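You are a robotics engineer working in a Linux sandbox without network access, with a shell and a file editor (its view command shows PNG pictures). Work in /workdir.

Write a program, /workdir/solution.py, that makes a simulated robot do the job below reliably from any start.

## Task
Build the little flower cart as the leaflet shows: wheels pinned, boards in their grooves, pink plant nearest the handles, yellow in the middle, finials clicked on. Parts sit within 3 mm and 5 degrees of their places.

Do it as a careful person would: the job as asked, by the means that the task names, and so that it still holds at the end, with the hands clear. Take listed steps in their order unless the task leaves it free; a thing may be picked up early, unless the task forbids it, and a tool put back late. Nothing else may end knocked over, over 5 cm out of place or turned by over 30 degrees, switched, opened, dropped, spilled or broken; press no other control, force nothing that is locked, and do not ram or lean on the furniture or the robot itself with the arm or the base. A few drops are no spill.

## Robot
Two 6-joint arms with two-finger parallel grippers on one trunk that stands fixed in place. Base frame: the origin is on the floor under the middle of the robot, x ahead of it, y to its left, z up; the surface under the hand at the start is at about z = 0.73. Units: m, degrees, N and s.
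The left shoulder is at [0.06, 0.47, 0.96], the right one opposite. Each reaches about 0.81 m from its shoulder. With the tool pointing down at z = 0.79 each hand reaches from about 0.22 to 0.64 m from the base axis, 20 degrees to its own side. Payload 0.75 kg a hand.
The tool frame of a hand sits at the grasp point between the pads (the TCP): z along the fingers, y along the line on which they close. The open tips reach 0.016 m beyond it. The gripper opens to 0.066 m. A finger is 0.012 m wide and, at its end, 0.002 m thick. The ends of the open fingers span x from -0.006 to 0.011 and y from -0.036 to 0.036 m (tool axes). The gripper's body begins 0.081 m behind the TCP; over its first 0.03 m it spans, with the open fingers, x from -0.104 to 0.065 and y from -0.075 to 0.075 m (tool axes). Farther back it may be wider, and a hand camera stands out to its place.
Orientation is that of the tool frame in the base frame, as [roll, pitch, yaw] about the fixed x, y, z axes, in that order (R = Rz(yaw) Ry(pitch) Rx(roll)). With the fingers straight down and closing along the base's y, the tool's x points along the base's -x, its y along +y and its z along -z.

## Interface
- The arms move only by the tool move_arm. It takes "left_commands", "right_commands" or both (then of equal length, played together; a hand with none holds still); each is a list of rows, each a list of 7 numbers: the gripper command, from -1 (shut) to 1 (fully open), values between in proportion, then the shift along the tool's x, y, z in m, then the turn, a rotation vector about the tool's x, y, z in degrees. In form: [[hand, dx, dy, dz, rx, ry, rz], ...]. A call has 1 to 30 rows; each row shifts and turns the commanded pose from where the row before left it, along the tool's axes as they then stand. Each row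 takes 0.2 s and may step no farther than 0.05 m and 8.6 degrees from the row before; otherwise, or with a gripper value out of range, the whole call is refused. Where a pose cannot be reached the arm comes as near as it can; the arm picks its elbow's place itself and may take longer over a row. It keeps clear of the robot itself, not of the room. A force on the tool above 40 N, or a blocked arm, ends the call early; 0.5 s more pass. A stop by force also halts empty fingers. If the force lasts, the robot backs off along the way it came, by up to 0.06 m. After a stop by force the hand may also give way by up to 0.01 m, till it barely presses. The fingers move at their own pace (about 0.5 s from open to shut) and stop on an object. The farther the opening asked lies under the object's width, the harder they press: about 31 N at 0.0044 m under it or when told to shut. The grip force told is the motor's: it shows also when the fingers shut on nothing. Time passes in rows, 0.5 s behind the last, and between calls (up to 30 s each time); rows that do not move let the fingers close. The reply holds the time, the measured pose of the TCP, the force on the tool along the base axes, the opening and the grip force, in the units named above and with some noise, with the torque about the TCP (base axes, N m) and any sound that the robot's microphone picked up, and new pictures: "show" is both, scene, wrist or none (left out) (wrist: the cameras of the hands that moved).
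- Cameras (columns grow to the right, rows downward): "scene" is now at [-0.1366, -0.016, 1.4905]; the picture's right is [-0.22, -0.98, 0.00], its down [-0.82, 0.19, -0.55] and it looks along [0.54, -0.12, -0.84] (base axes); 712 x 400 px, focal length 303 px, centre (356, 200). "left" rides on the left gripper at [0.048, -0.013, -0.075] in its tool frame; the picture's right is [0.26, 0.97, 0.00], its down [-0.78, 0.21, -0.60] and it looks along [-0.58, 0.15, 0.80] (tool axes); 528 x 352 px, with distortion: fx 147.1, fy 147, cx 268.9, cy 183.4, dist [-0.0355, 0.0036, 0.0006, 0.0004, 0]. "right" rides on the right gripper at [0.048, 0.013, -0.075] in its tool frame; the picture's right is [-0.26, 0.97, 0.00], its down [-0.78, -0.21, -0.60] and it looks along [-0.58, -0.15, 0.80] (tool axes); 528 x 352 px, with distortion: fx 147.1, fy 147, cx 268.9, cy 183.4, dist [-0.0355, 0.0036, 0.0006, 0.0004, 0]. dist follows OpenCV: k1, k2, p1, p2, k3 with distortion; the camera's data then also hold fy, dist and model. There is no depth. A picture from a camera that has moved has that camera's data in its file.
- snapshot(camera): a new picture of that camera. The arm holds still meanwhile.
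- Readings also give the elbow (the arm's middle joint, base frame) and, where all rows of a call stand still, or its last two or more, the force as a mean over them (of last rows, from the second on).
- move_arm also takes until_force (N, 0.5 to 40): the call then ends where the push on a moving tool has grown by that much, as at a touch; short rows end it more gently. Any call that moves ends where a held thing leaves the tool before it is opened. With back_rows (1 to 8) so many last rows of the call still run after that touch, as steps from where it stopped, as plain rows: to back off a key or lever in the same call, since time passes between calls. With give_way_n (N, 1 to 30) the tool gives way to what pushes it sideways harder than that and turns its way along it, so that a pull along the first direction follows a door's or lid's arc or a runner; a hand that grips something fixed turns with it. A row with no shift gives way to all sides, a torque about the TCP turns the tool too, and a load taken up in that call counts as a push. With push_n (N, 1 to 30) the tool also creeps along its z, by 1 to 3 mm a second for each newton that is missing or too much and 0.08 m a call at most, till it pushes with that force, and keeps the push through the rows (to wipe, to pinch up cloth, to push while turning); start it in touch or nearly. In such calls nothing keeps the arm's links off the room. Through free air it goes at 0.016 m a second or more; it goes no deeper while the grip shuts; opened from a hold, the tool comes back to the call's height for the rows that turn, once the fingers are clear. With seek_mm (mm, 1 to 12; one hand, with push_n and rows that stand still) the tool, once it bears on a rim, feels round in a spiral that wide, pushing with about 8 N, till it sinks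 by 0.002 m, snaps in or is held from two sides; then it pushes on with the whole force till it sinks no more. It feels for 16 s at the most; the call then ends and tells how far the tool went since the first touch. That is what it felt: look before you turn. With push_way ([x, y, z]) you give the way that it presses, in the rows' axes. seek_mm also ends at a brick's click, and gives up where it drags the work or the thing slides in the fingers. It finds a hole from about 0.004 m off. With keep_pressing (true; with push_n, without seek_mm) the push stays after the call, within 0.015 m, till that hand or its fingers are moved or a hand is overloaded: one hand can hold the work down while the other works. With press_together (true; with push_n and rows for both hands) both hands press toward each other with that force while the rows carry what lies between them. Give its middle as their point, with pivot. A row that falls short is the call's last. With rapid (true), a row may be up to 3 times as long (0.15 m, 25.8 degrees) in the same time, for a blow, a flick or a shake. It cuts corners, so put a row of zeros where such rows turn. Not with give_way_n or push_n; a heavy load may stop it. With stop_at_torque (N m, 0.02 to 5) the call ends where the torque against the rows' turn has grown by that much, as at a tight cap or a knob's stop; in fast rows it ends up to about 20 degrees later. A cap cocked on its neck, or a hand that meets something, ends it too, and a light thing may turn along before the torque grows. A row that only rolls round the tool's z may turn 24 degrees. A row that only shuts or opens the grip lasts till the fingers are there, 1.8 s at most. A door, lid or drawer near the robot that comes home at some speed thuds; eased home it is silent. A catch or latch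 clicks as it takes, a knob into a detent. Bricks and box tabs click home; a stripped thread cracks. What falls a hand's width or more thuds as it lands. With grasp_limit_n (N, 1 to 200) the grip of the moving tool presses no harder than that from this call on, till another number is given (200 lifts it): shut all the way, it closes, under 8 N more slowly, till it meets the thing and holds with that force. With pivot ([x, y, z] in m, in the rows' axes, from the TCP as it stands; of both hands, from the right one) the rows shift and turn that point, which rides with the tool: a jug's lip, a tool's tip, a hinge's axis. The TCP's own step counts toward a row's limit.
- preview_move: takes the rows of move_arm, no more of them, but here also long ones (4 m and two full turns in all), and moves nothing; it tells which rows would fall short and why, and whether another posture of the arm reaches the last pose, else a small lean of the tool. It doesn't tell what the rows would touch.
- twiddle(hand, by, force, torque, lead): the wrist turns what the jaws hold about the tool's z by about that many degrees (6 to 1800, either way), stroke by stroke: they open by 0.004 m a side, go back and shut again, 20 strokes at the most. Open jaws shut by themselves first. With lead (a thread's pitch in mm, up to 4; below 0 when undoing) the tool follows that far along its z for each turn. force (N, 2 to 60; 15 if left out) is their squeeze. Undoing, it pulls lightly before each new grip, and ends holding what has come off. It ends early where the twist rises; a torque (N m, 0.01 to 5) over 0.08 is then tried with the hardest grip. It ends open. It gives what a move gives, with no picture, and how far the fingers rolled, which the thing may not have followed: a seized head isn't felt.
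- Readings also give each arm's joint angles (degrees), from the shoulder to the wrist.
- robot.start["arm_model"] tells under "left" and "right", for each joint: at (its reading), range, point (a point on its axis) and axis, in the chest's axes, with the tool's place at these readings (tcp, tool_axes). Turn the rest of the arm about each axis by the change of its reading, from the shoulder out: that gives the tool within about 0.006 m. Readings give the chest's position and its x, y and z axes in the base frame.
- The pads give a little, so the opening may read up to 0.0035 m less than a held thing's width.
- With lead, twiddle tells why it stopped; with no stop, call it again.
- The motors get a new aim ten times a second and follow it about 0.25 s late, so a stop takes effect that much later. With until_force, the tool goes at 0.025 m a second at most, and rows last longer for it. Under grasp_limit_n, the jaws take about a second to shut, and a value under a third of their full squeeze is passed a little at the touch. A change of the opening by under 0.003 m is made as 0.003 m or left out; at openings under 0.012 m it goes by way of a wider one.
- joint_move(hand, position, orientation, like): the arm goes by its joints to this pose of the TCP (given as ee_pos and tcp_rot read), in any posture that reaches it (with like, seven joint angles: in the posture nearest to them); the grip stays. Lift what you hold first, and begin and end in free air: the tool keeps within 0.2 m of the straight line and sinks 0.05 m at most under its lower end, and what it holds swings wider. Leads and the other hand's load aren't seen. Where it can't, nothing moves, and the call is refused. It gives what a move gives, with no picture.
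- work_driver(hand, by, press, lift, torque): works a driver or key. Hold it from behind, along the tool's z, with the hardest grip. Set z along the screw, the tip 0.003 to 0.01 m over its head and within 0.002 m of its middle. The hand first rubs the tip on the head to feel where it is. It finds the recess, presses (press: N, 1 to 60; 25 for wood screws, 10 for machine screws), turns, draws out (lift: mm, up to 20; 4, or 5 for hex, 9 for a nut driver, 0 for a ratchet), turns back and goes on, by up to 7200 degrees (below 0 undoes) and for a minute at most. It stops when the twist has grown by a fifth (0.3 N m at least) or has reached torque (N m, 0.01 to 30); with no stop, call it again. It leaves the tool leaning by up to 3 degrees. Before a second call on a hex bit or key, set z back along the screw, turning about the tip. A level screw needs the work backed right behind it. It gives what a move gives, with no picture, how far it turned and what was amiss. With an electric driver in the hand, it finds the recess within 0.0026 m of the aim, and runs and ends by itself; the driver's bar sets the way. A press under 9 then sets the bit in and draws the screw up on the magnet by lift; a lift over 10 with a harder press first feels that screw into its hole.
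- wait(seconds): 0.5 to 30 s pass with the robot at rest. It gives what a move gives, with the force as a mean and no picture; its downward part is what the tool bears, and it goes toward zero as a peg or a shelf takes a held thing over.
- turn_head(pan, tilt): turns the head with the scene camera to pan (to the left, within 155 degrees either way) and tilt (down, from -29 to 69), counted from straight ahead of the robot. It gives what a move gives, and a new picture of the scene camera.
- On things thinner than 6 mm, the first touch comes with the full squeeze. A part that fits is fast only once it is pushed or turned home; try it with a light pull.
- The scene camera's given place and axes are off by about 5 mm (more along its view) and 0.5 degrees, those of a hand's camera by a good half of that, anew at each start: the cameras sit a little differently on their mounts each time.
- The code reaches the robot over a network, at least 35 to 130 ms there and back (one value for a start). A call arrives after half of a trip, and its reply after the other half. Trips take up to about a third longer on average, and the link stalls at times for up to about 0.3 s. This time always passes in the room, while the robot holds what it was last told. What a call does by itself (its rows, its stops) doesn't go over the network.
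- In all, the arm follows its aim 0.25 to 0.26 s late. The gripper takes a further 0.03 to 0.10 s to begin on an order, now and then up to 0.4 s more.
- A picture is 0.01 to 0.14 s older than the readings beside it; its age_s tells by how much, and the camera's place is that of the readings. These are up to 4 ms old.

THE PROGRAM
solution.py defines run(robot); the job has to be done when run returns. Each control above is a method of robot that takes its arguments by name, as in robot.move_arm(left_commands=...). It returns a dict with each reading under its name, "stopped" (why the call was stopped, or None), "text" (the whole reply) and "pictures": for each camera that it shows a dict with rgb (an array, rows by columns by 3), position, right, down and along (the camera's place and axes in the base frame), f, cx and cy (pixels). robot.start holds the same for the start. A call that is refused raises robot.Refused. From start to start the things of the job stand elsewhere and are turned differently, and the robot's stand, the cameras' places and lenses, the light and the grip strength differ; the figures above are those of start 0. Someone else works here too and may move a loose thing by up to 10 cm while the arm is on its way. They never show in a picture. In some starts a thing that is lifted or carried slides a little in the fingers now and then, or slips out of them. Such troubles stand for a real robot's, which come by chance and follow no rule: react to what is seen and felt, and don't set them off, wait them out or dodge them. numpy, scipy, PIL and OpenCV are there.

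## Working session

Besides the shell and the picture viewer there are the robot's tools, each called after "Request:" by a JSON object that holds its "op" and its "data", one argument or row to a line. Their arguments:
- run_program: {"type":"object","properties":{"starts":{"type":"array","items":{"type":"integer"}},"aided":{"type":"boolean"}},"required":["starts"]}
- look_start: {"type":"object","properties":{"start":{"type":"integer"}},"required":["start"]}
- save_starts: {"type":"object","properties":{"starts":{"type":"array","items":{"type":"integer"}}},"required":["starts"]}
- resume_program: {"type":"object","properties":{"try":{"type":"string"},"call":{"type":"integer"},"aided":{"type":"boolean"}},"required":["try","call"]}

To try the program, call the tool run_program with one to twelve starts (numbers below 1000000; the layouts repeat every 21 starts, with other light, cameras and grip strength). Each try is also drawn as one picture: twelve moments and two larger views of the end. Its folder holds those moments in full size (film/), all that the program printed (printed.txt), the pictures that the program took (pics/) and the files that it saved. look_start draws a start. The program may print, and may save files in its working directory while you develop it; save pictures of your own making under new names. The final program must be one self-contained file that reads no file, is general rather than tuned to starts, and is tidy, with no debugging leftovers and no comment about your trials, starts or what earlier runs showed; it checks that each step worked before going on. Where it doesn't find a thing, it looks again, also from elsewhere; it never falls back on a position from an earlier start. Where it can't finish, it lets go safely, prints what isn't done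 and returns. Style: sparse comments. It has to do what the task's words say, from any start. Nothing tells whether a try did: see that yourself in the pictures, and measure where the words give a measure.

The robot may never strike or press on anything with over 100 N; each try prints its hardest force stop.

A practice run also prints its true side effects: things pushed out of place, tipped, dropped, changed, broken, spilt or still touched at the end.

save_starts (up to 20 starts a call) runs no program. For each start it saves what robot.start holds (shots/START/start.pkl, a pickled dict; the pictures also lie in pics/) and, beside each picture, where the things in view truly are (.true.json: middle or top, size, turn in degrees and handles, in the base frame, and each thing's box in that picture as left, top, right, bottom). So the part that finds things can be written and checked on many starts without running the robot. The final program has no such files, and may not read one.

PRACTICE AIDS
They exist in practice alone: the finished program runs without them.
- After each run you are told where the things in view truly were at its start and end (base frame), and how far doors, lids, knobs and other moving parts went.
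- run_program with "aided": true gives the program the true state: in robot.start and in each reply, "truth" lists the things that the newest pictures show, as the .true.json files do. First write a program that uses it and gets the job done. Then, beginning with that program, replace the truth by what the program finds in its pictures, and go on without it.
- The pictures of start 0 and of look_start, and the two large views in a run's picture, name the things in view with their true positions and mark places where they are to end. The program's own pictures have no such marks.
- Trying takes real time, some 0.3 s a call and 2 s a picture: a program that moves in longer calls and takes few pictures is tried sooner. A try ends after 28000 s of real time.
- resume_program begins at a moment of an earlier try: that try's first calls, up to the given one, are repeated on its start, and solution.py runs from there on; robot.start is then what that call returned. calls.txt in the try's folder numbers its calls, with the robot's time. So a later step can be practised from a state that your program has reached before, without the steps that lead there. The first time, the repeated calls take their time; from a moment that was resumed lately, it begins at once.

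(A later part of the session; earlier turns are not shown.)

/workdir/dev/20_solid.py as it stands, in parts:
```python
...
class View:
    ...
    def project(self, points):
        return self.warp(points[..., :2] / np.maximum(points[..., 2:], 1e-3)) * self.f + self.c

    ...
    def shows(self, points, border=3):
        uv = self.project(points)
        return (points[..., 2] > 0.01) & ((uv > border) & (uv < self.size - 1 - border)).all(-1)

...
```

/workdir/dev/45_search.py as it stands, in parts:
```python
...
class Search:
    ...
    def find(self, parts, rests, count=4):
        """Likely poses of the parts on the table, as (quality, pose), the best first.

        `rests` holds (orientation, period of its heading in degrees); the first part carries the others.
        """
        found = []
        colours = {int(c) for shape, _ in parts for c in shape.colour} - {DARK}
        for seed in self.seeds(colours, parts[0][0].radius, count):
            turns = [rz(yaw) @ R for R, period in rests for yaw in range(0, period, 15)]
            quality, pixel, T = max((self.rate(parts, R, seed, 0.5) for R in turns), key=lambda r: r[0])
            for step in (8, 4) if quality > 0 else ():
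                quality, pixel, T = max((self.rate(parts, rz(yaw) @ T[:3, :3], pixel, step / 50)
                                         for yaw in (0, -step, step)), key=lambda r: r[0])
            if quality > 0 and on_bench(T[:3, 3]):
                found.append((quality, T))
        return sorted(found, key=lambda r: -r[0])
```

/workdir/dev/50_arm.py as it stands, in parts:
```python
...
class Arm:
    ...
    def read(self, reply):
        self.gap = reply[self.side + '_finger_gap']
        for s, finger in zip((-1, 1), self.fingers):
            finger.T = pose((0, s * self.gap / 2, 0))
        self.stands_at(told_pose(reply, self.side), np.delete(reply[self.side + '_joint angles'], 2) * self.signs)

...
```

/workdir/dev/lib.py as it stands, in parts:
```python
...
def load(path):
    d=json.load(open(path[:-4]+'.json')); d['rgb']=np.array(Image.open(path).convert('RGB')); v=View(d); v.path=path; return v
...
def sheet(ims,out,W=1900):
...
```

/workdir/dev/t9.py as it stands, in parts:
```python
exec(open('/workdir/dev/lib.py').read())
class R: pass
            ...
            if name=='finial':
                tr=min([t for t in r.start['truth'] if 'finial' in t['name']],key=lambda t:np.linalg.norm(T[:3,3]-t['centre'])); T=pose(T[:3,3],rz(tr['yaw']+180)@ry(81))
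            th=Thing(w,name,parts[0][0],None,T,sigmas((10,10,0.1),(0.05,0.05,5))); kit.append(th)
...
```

View /workdir/pics/a.png

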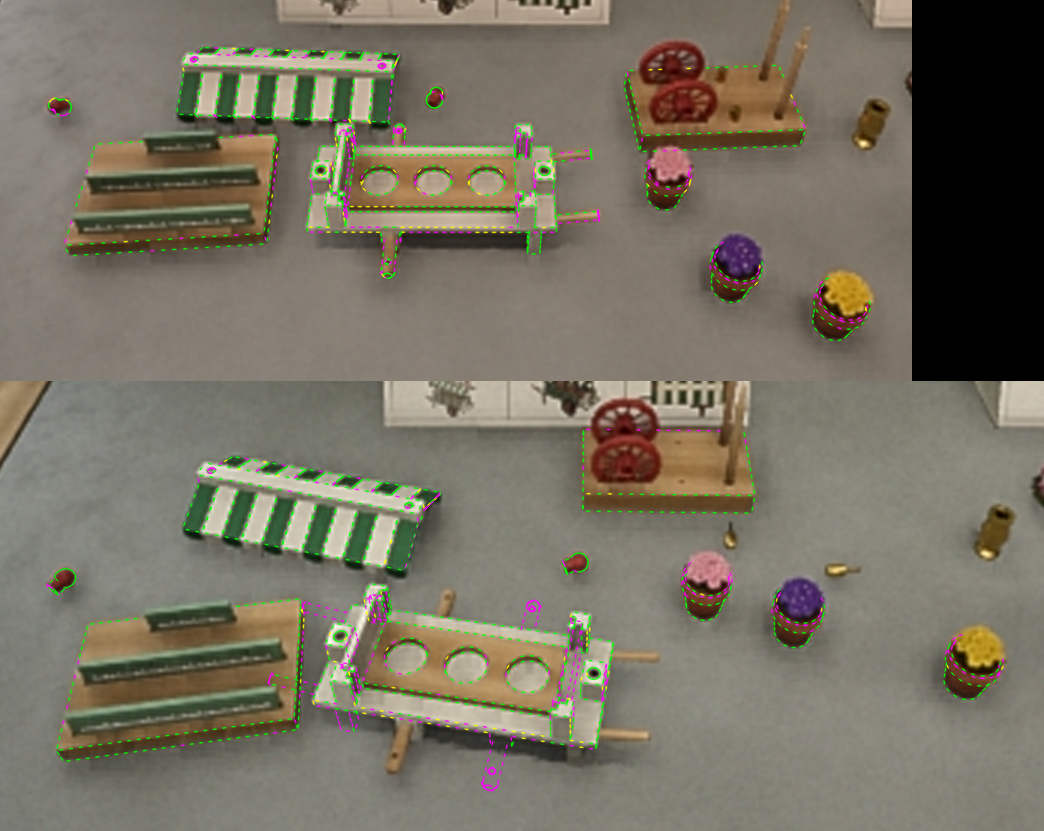

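```bash
cd /workdir; sed -i 's/for c in shape.colour} - {DARK}/for c in shape.colour} - {DARK, WHITE} or {WHITE}/' dev/45_search.py
sed -i "s/tr=min(\[t for t in r.start\['truth'\] if 'finial' in t\['name'\]\],/tr=min([t for t in r.start['truth'] if 'finial' in t['name']] or [dict(centre=[0,0,0],yaw=0)],/" dev/t9.py
python3 dev/t9.py 0 1 2 3 4 5 6 7 8 9 | cut -c1-330 | head -16; python3 - <<'EOF'
import pickle,numpy as np
S=pickle.load(open('/workdir/dev/stat.pkl','rb'))
names='UNKNOWN GREY WHITE WOOD RED BRASS SAGE GREEN CLAY PINK YELLOW PURPLE DARK BLACK'.split()
for cam in ('head','hand'):
    T=[s for s in S if (s[0]=='head')==(cam=='head')]
    c=np.concatenate([s[1] for s in T]); n=np.concatenate([s[2] for s in T]); l=np.concatenate([s[3] for s in T])
    for k in np.unique(c):
        o=cam+' '+names[k]
        for lo,hi in ((0.8,1.1),(0.35,0.8),(-0.4,0.35)):
            m=(c==k)&(n[:,2]>lo)&(n[:,2]<=hi)
            if m.sum()>20:
                md=np.median(l[m],0); d=l[m]-md; li=d.mean(1); o+=' | %s n%d l%.2f h%.2f'%((np.exp(md)-25).round().astype(int),m.sum(),1.48*np.median(abs(li)),np.median(np.linalg.norm(d-li[:,None],axis=1)))
            else: o+=' | -'
        print(o)
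EOF
```

```text
== 0
left finger 0.97/62 finger 1.00/58 chassi 0.64/90 board  0.88/77 canopy 0.93/330 side 0.55/81 side 0.71/82 wheel  0.00/0 tail 0.48/32 pole 0.00/0 pole 0.00/0 pink 0.00/0 purple 1.00/6 wheel 0.00/0 wheel 0.00/0 finial 0.99/17 finial 0.97/21 | t 0.5 [-0.3  0.1 -0.3  0.2  0.5  1.1] [ 1.7  3.3  3.4 -0.1  0.2 -0.2]
left finger 1.00/51 finger 0.98/54 chassi 0.72/396 canopy 0.91/337 board  0.88/62 side 0.81/35 wheel  0.91/56 pole 0.69/14 pole 0.64/14 tail 0.72/40 pink 0.68/18 purple 0.64/18 wheel 0.49/25 wheel 0.67/28 yellow 0.62/16 finial 0.94/5 | t 0.4 [-0.  -0.1 -0.1  0.1  0.3  1.7] [ 1.6  3.2  3.4 -0.1  0.2 -0.2]
right finger 1.00/49 finger 1.00/62 chassi 0.75/162 wheel  0.96/74 pole 0.80/32 pole 0.84/29 canopy 0.00/0 board  0.83/6 purple 0.32/33 yellow 0.31/33 pink 0.67/20 side 0.00/3 side 0.00/0 wheel 0.49/49 wheel 0.79/46 tail 0.00/0 | t 0.4 [-1.  -0.5  0.3  2.3 -1.8  3.3] [ 0.1  1.2  0.4 -0.3 -0.   0.2]
right finger 0.95/53 finger 1.00/55 chassi 0.78/316 canopy 0.88/177 wheel  0.91/100 board  0.79/39 side 0.45/29 side 0.40/18 pink 0.71/36 wheel 0.65/57 wheel 0.68/58 tail 0.51/9 finial 0.94/13 | t 0.3 [-0.4 -0.6  0.6  2.3 -2.3  3.9] [ 0.2  1.2  0.4 -0.3 -0.1  0.2]
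== 1
left finger 0.98/61 finger 1.00/55 chassi 0.38/24 board  0.61/90 side 0.60/82 side 0.57/61 wheel  0.00/0 tail 0.39/32 pole 0.00/0 pole 0.00/0 pink 0.62/20 wheel 0.00/0 wheel 0.00/0 finial 0.85/20 finial 0.00/0 | t 0.3 [-0.6 -0.5  0.2  1.  -0.1 -0.8] [-0.1 -2.7 -0.4 -0.1  0.1  0.1]
left finger 0.93/49 finger 0.98/49 chassi 0.45/330 board  0.74/75 side 0.88/38 side 0.88/58 wheel  0.89/49 pole 0.42/14 pole 0.42/13 pink 0.58/20 tail 0.66/45 purple 0.35/5 wheel 0.51/35 yellow 0.00/0 wheel 0.61/31 | t 0.3 [-1.3 -0.6  0.6  1.1 -1.5 -1.4] [-0.  -2.9 -0.3 -0.2  0.   0. ]
right finger 0.98/55 finger 1.00/61 chassi 0.80/18 wheel  0.88/69 pole 0.65/31 pole 0.71/29 board  0.00/0 yellow 0.35/32 purple 0.49/40 side 0.00/0 side 0.00/0 pink 0.70/26 wheel 0.64/39 wheel 0.58/44 tail 0.00/0 | t 0.3 [ 0.3  0.3  0.3 -0.6 -0.3  0.4] [ 4.7  2.  -4.6 -0.1  0.1  0.1]
right finger 0.94/48 finger 1.00/52 chassi 0.73/279 wheel  0.90/82 board  0.75/52 pole 1.00/25 pole 1.00/18 side 0.55/24 side 0.54/17 pink 0.28/23 purple 0.43/31 wheel 0.67/56 wheel 0.78/50 tail 0.51/9 | t 0.3 [ 0.6  0.3  0.1 -1.1  0.1  1. ] [ 4.7  2.  -4.8 -0.   0.2  0.1]
== 2
left finger 0.94/59 finger 1.00/54 chassi 0.62/64 board  0.82/99 canopy 0.89/269 side 0.60/65 side 0.45/63 wheel  0.00/0 tail 0.64/27 pole 0.00/0 pole 0.00/0 pink 0.00/0 wheel 0.00/0 wheel 0.00/0 finial 0.00/0 | t 0.3 [-0.7  0.5 -0.9 -1.4  2.1  0.2] [ 2.   3.2 -0.4 -0.   0.2 -0.2]
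left finger 1.00/47 finger 0.91/50 chassi 0.56/337 canopy 0.98/309 wheel  0.84/54 pole 0.56/15 pole 0.65/14 tail 0.66/13 pink 0.66/18 wheel 0.49/24 wheel 0.63/26 yellow 0.74/17 finial 0.47/19 | t 0.3 [-0.1  0.6 -0.9 -1.4  2.5  1.1] [ 2.   3.3 -0.5  0.   0.3 -0.2]
right finger 1.00/52 finger 0.94/62 chassi 0.56/21 wheel  0.75/71 pole 0.00/0 pole 0.00/0 canopy 0.00/3 board  0.55/7 pink 0.30/21 yellow 0.30/23 wheel 0.37/48 wheel 0.51/48 tail 0.00/0 | t 0.3 [-0.1 -1.  -0.2  1.3  0.5 -2.1] [ 1.9  0.9 -4.3  0.1  0.  -0.3]
right finger 0.91/48 finger 1.00/48 chassi 0.21/261 canopy 0.88/145 wheel  0.93/76 board  0.87/52 side 0.23/20 side 0.45/21 pink 0.42/33 wheel 0.48/62 wheel 0.65/62 tail 0.48/10 | t 0.3 [ 0.1 -1.2  1.4  1.7 -2.6 -2.3] [ 2.3  0.9 -4.3  0.2 -0.2 -0.4]
== 3
head WHITE | [199 190 178] n2038 l0.08 h0.01 | - | [132 125 113] n360 l0.13 h0.02
head WOOD | [148 115  78] n4286 l0.20 h0.03 | [166 134  99] n21 l0.08 h0.02 | [90 64 38] n618 l0.09 h0.05
head RED | [103  31  25] n51 l0.24 h0.08 | [105  36  32] n40 l0.19 h0.05 | -
head SAGE | - | - | [48 61 41] n359 l0.14 h0.03
head GREEN | [53 90 58] n644 l0.06 h0.04 | - | [19 34 18] n33 l0.11 h0.08
head CLAY | - | - | [76 39 23] n284 l0.20 h0.04
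head PINK | [194 127 136] n70 l0.08 h0.02 | [195 129 139] n94 l0.09 h0.02 | [193 132 140] n33 l0.18 h0.05
head YELLOW | [192 156  37] n75 l0.09 h0.05 | [191 153  36] n112 l0.14 h0.09 | [190 154  40] n39 l0.40 h0.27
head PURPLE | [ 75  42 109] n78 l0.10 h0.05 | [ 75  41 110] n97 l0.10 h0.04 | [ 73  44 108] n34 l0.12 h0.05
head DARK | - | - | -
hand WHITE | [184 180 169] n19488 l0.13 h0.02 | [192 191 182] n34 l0.09 h0.02 | [124 119 107] n4845 l0.20 h0.02
hand WOOD | [138 110  76] n41401 l0.21 h0.03 | [137 110  77] n557 l0.14 h0.03 | [101  74  46] n6797 l0.20 h0.04
hand RED | [125  44  38] n682 l0.20 h0.05 | [107  36  31] n460 l0.19 h0.06 | [112  34  26] n945 l0.09 h0.05
hand SAGE | [120 143 117] n1553 l0.10 h0.02 | - | [60 73 52] n1817 l0.14 h0.02
hand GREEN | [58 99 65] n4983 l0.06 h0.03 | - | [25 46 27] n421 l0.12 h0.06
hand CLAY | [107  66  50] n31 l0.39 h0.20 | - | [78 43 27] n2426 l0.18 h0.04
hand PINK | [174 118 125] n852 l0.11 h0.02 | [169 113 121] n1108 l0.13 h0.02 | [133  90  96] n469 l0.41 h0.05
hand YELLOW | [176 146  32] n723 l0.09 h0.05 | [175 144  33] n894 l0.10 h0.06 | [153 127  29] n225 l0.31 h0.17
hand PURPLE | [ 76  43 112] n984 l0.10 h0.04 | [ 74  42 108] n1205 l0.11 h0.04 | [60 35 87] n330 l0.29 h0.08
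hand DARK | [35 22 10] n400 l0.28 h0.23 | [50  6  3] n21 l0.19 h0.07 | [67 62 53] n254 l0.30 h0.03
```

View /workdir/pics/a.png

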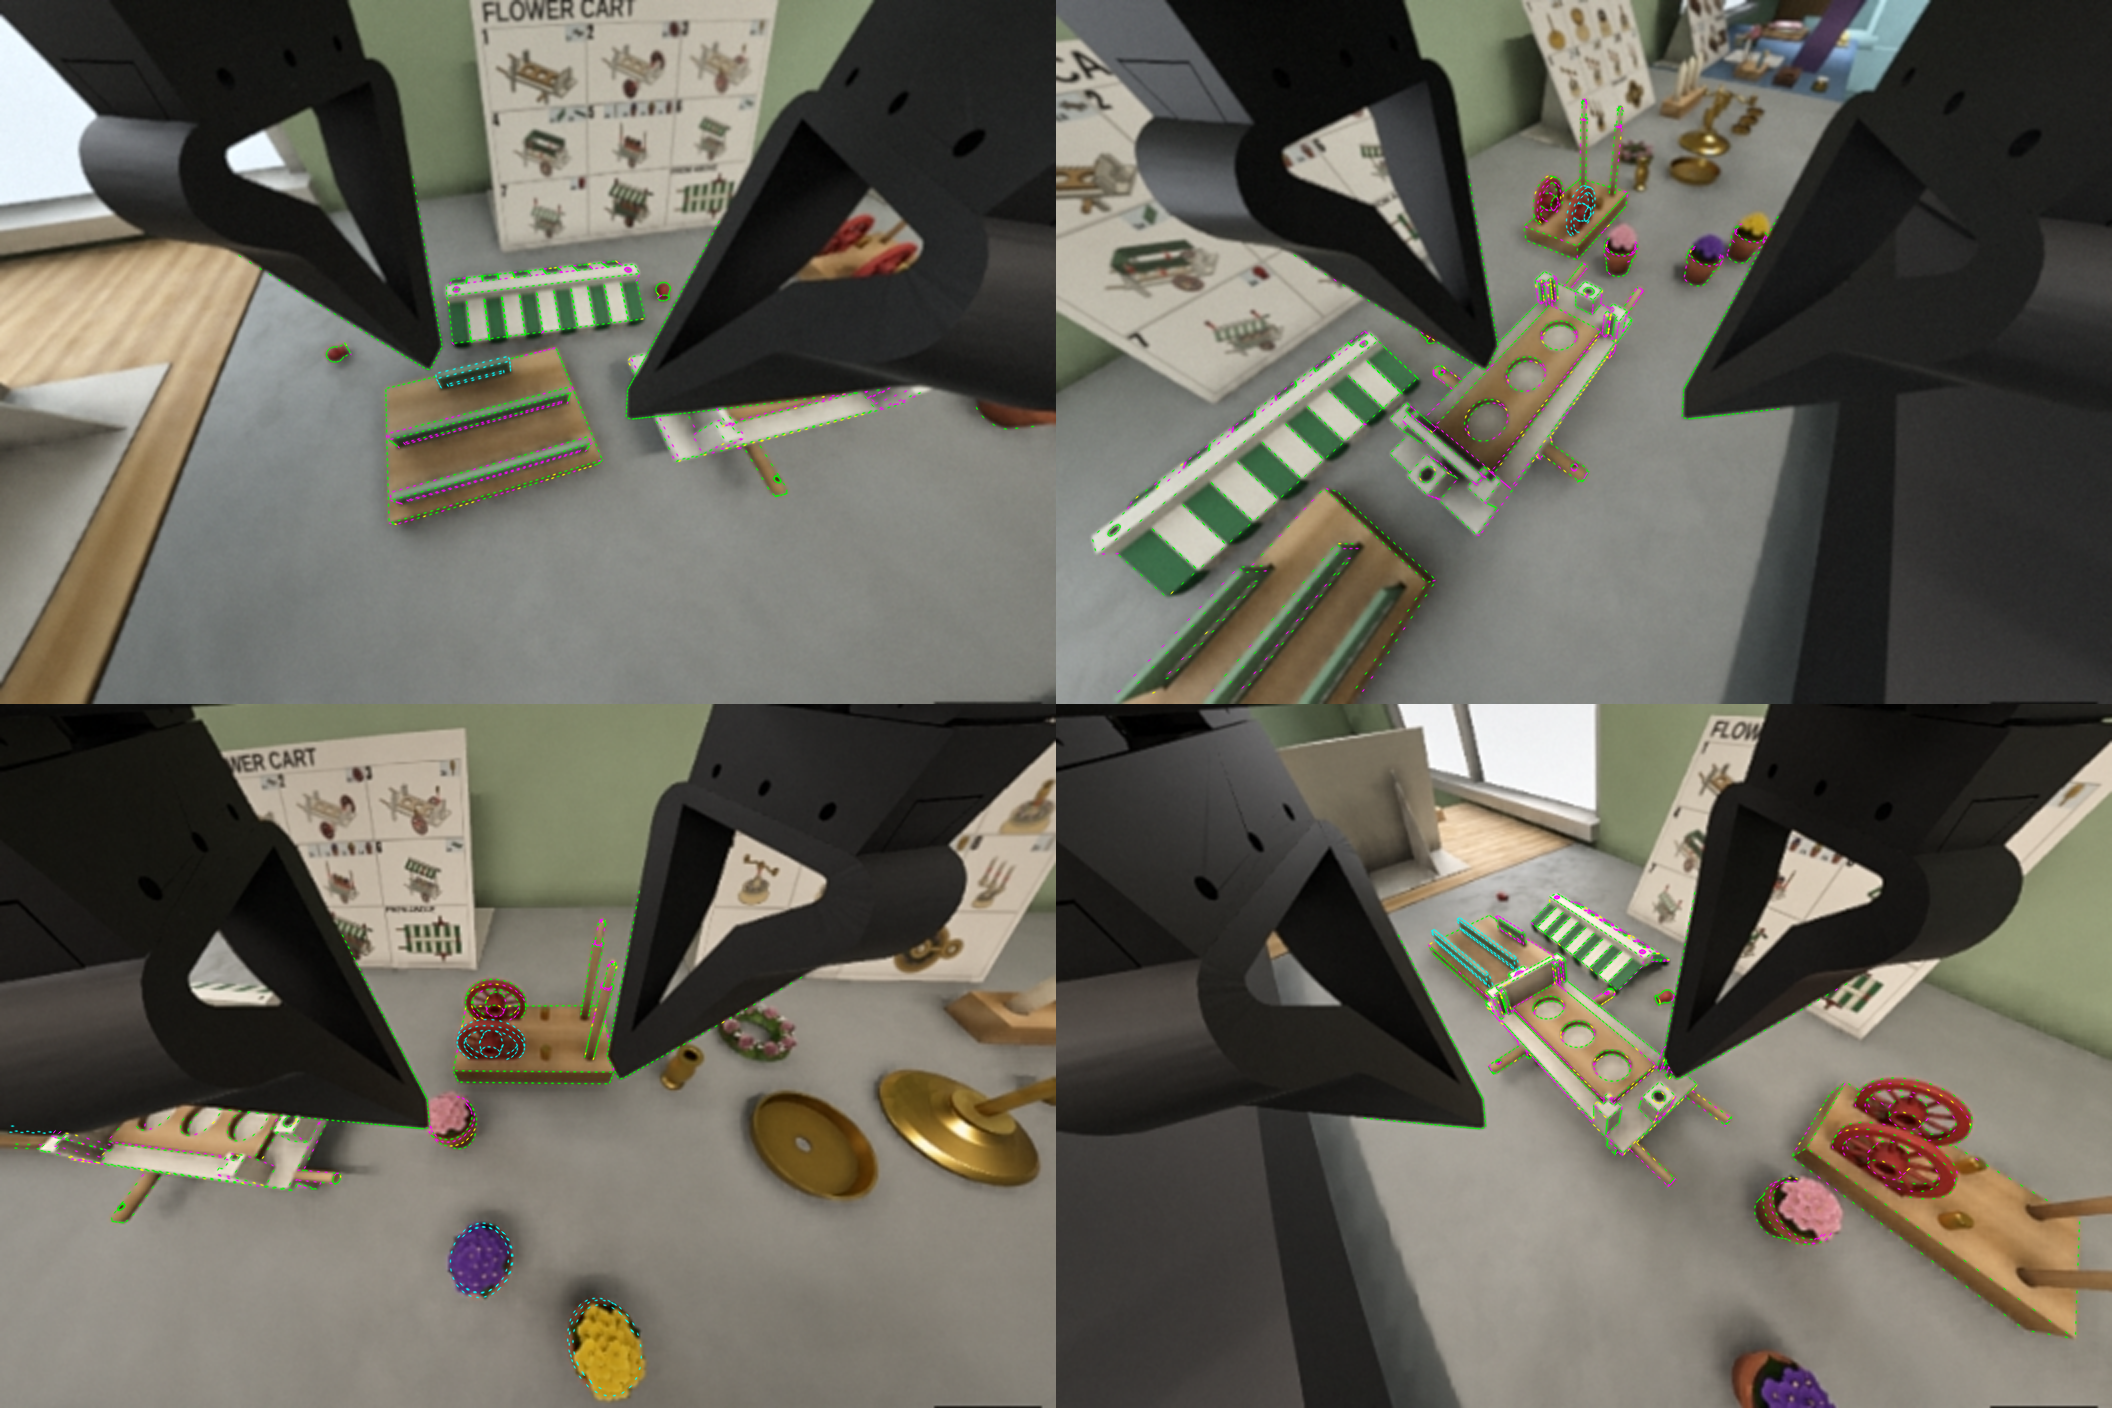

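```bash
cd /workdir; cat dev/zoom.py | head -20; python3 - <<'EOF'
exec(open('/workdir/dev/lib.py').read())
ims=[]
for f in sorted(glob.glob('runs/004_start0/pics/*right.png')):
    v=load(f)
    for p in ((0.468,-0.198,0.766),(0.361,-0.244,0.766),(0.321,-0.331,0.766)):
        c=put(inv(v.told),np.array(p)); 
        if np.linalg.norm(c)<0.24 and v.shows(c,30):
            u=v.project(c).astype(int); im=v.rgb[max(u[1]-48,0):u[1]+48,max(u[0]-48,0):u[0]+48].astype(np.uint8)[::-1,::-1]
            if (im.mean(2)<50).mean()<0.35: ims.append(cv2.resize(im,None,fx=3,fy=3,interpolation=cv2.INTER_CUBIC))
print(len(ims)); sheet(ims[:10],'pics/a.png',1500)
EOF
```

```text
import sys
from PIL import Image, ImageDraw
# zoom.py out scale file x0 y0 x1 y1 [file x0 y0 x1 y1 ...]  (coords in the 180-rotated picture for hand cams)
out,sc=sys.argv[1],float(sys.argv[2]); a=sys.argv[3:]; ims=[]
for k in range(0,len(a),5):
    i=Image.open(a[k]).convert('RGB'); i=i.rotate(180) if i.size==(528,352) else i
    b=[int(x) for x in a[k+1:k+5]]; i=i.crop(b); i=i.resize((int(i.width*sc),int(i.height*sc)),Image.BICUBIC)
    d=ImageDraw.Draw(i)
    for x in range((b[0]//20+1)*20,b[2],20): d.line([((x-b[0])*sc,0),((x-b[0])*sc,6)],fill=(255,255,0)); d.text(((x-b[0])*sc+2,5),str(x),fill=(255,255,0))
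    for y in range((b[1]//20+1)*20,b[3],20): d.line([(0,(y-b[1])*sc),(6,(y-b[1])*sc)],fill=(255,255,0)); d.text((7,(y-b[1])*sc-4),str(y),fill=(255,255,0))
    ims.append(i)
rows=[[]]
for i in ims:
    if sum(j.width for j in rows[-1])+i.width>1900: rows.append([])
    rows[-1].append(i)
W=Image.new('RGB',(max(sum(j.width for j in r) for r in rows),sum(max(j.height for j in r) for r in rows))); y=0
for r in rows:
    x=0
    for j in r: W.paste(j,(x,y)); x+=j.width
    y+=max(j.height for j in r)
5
```

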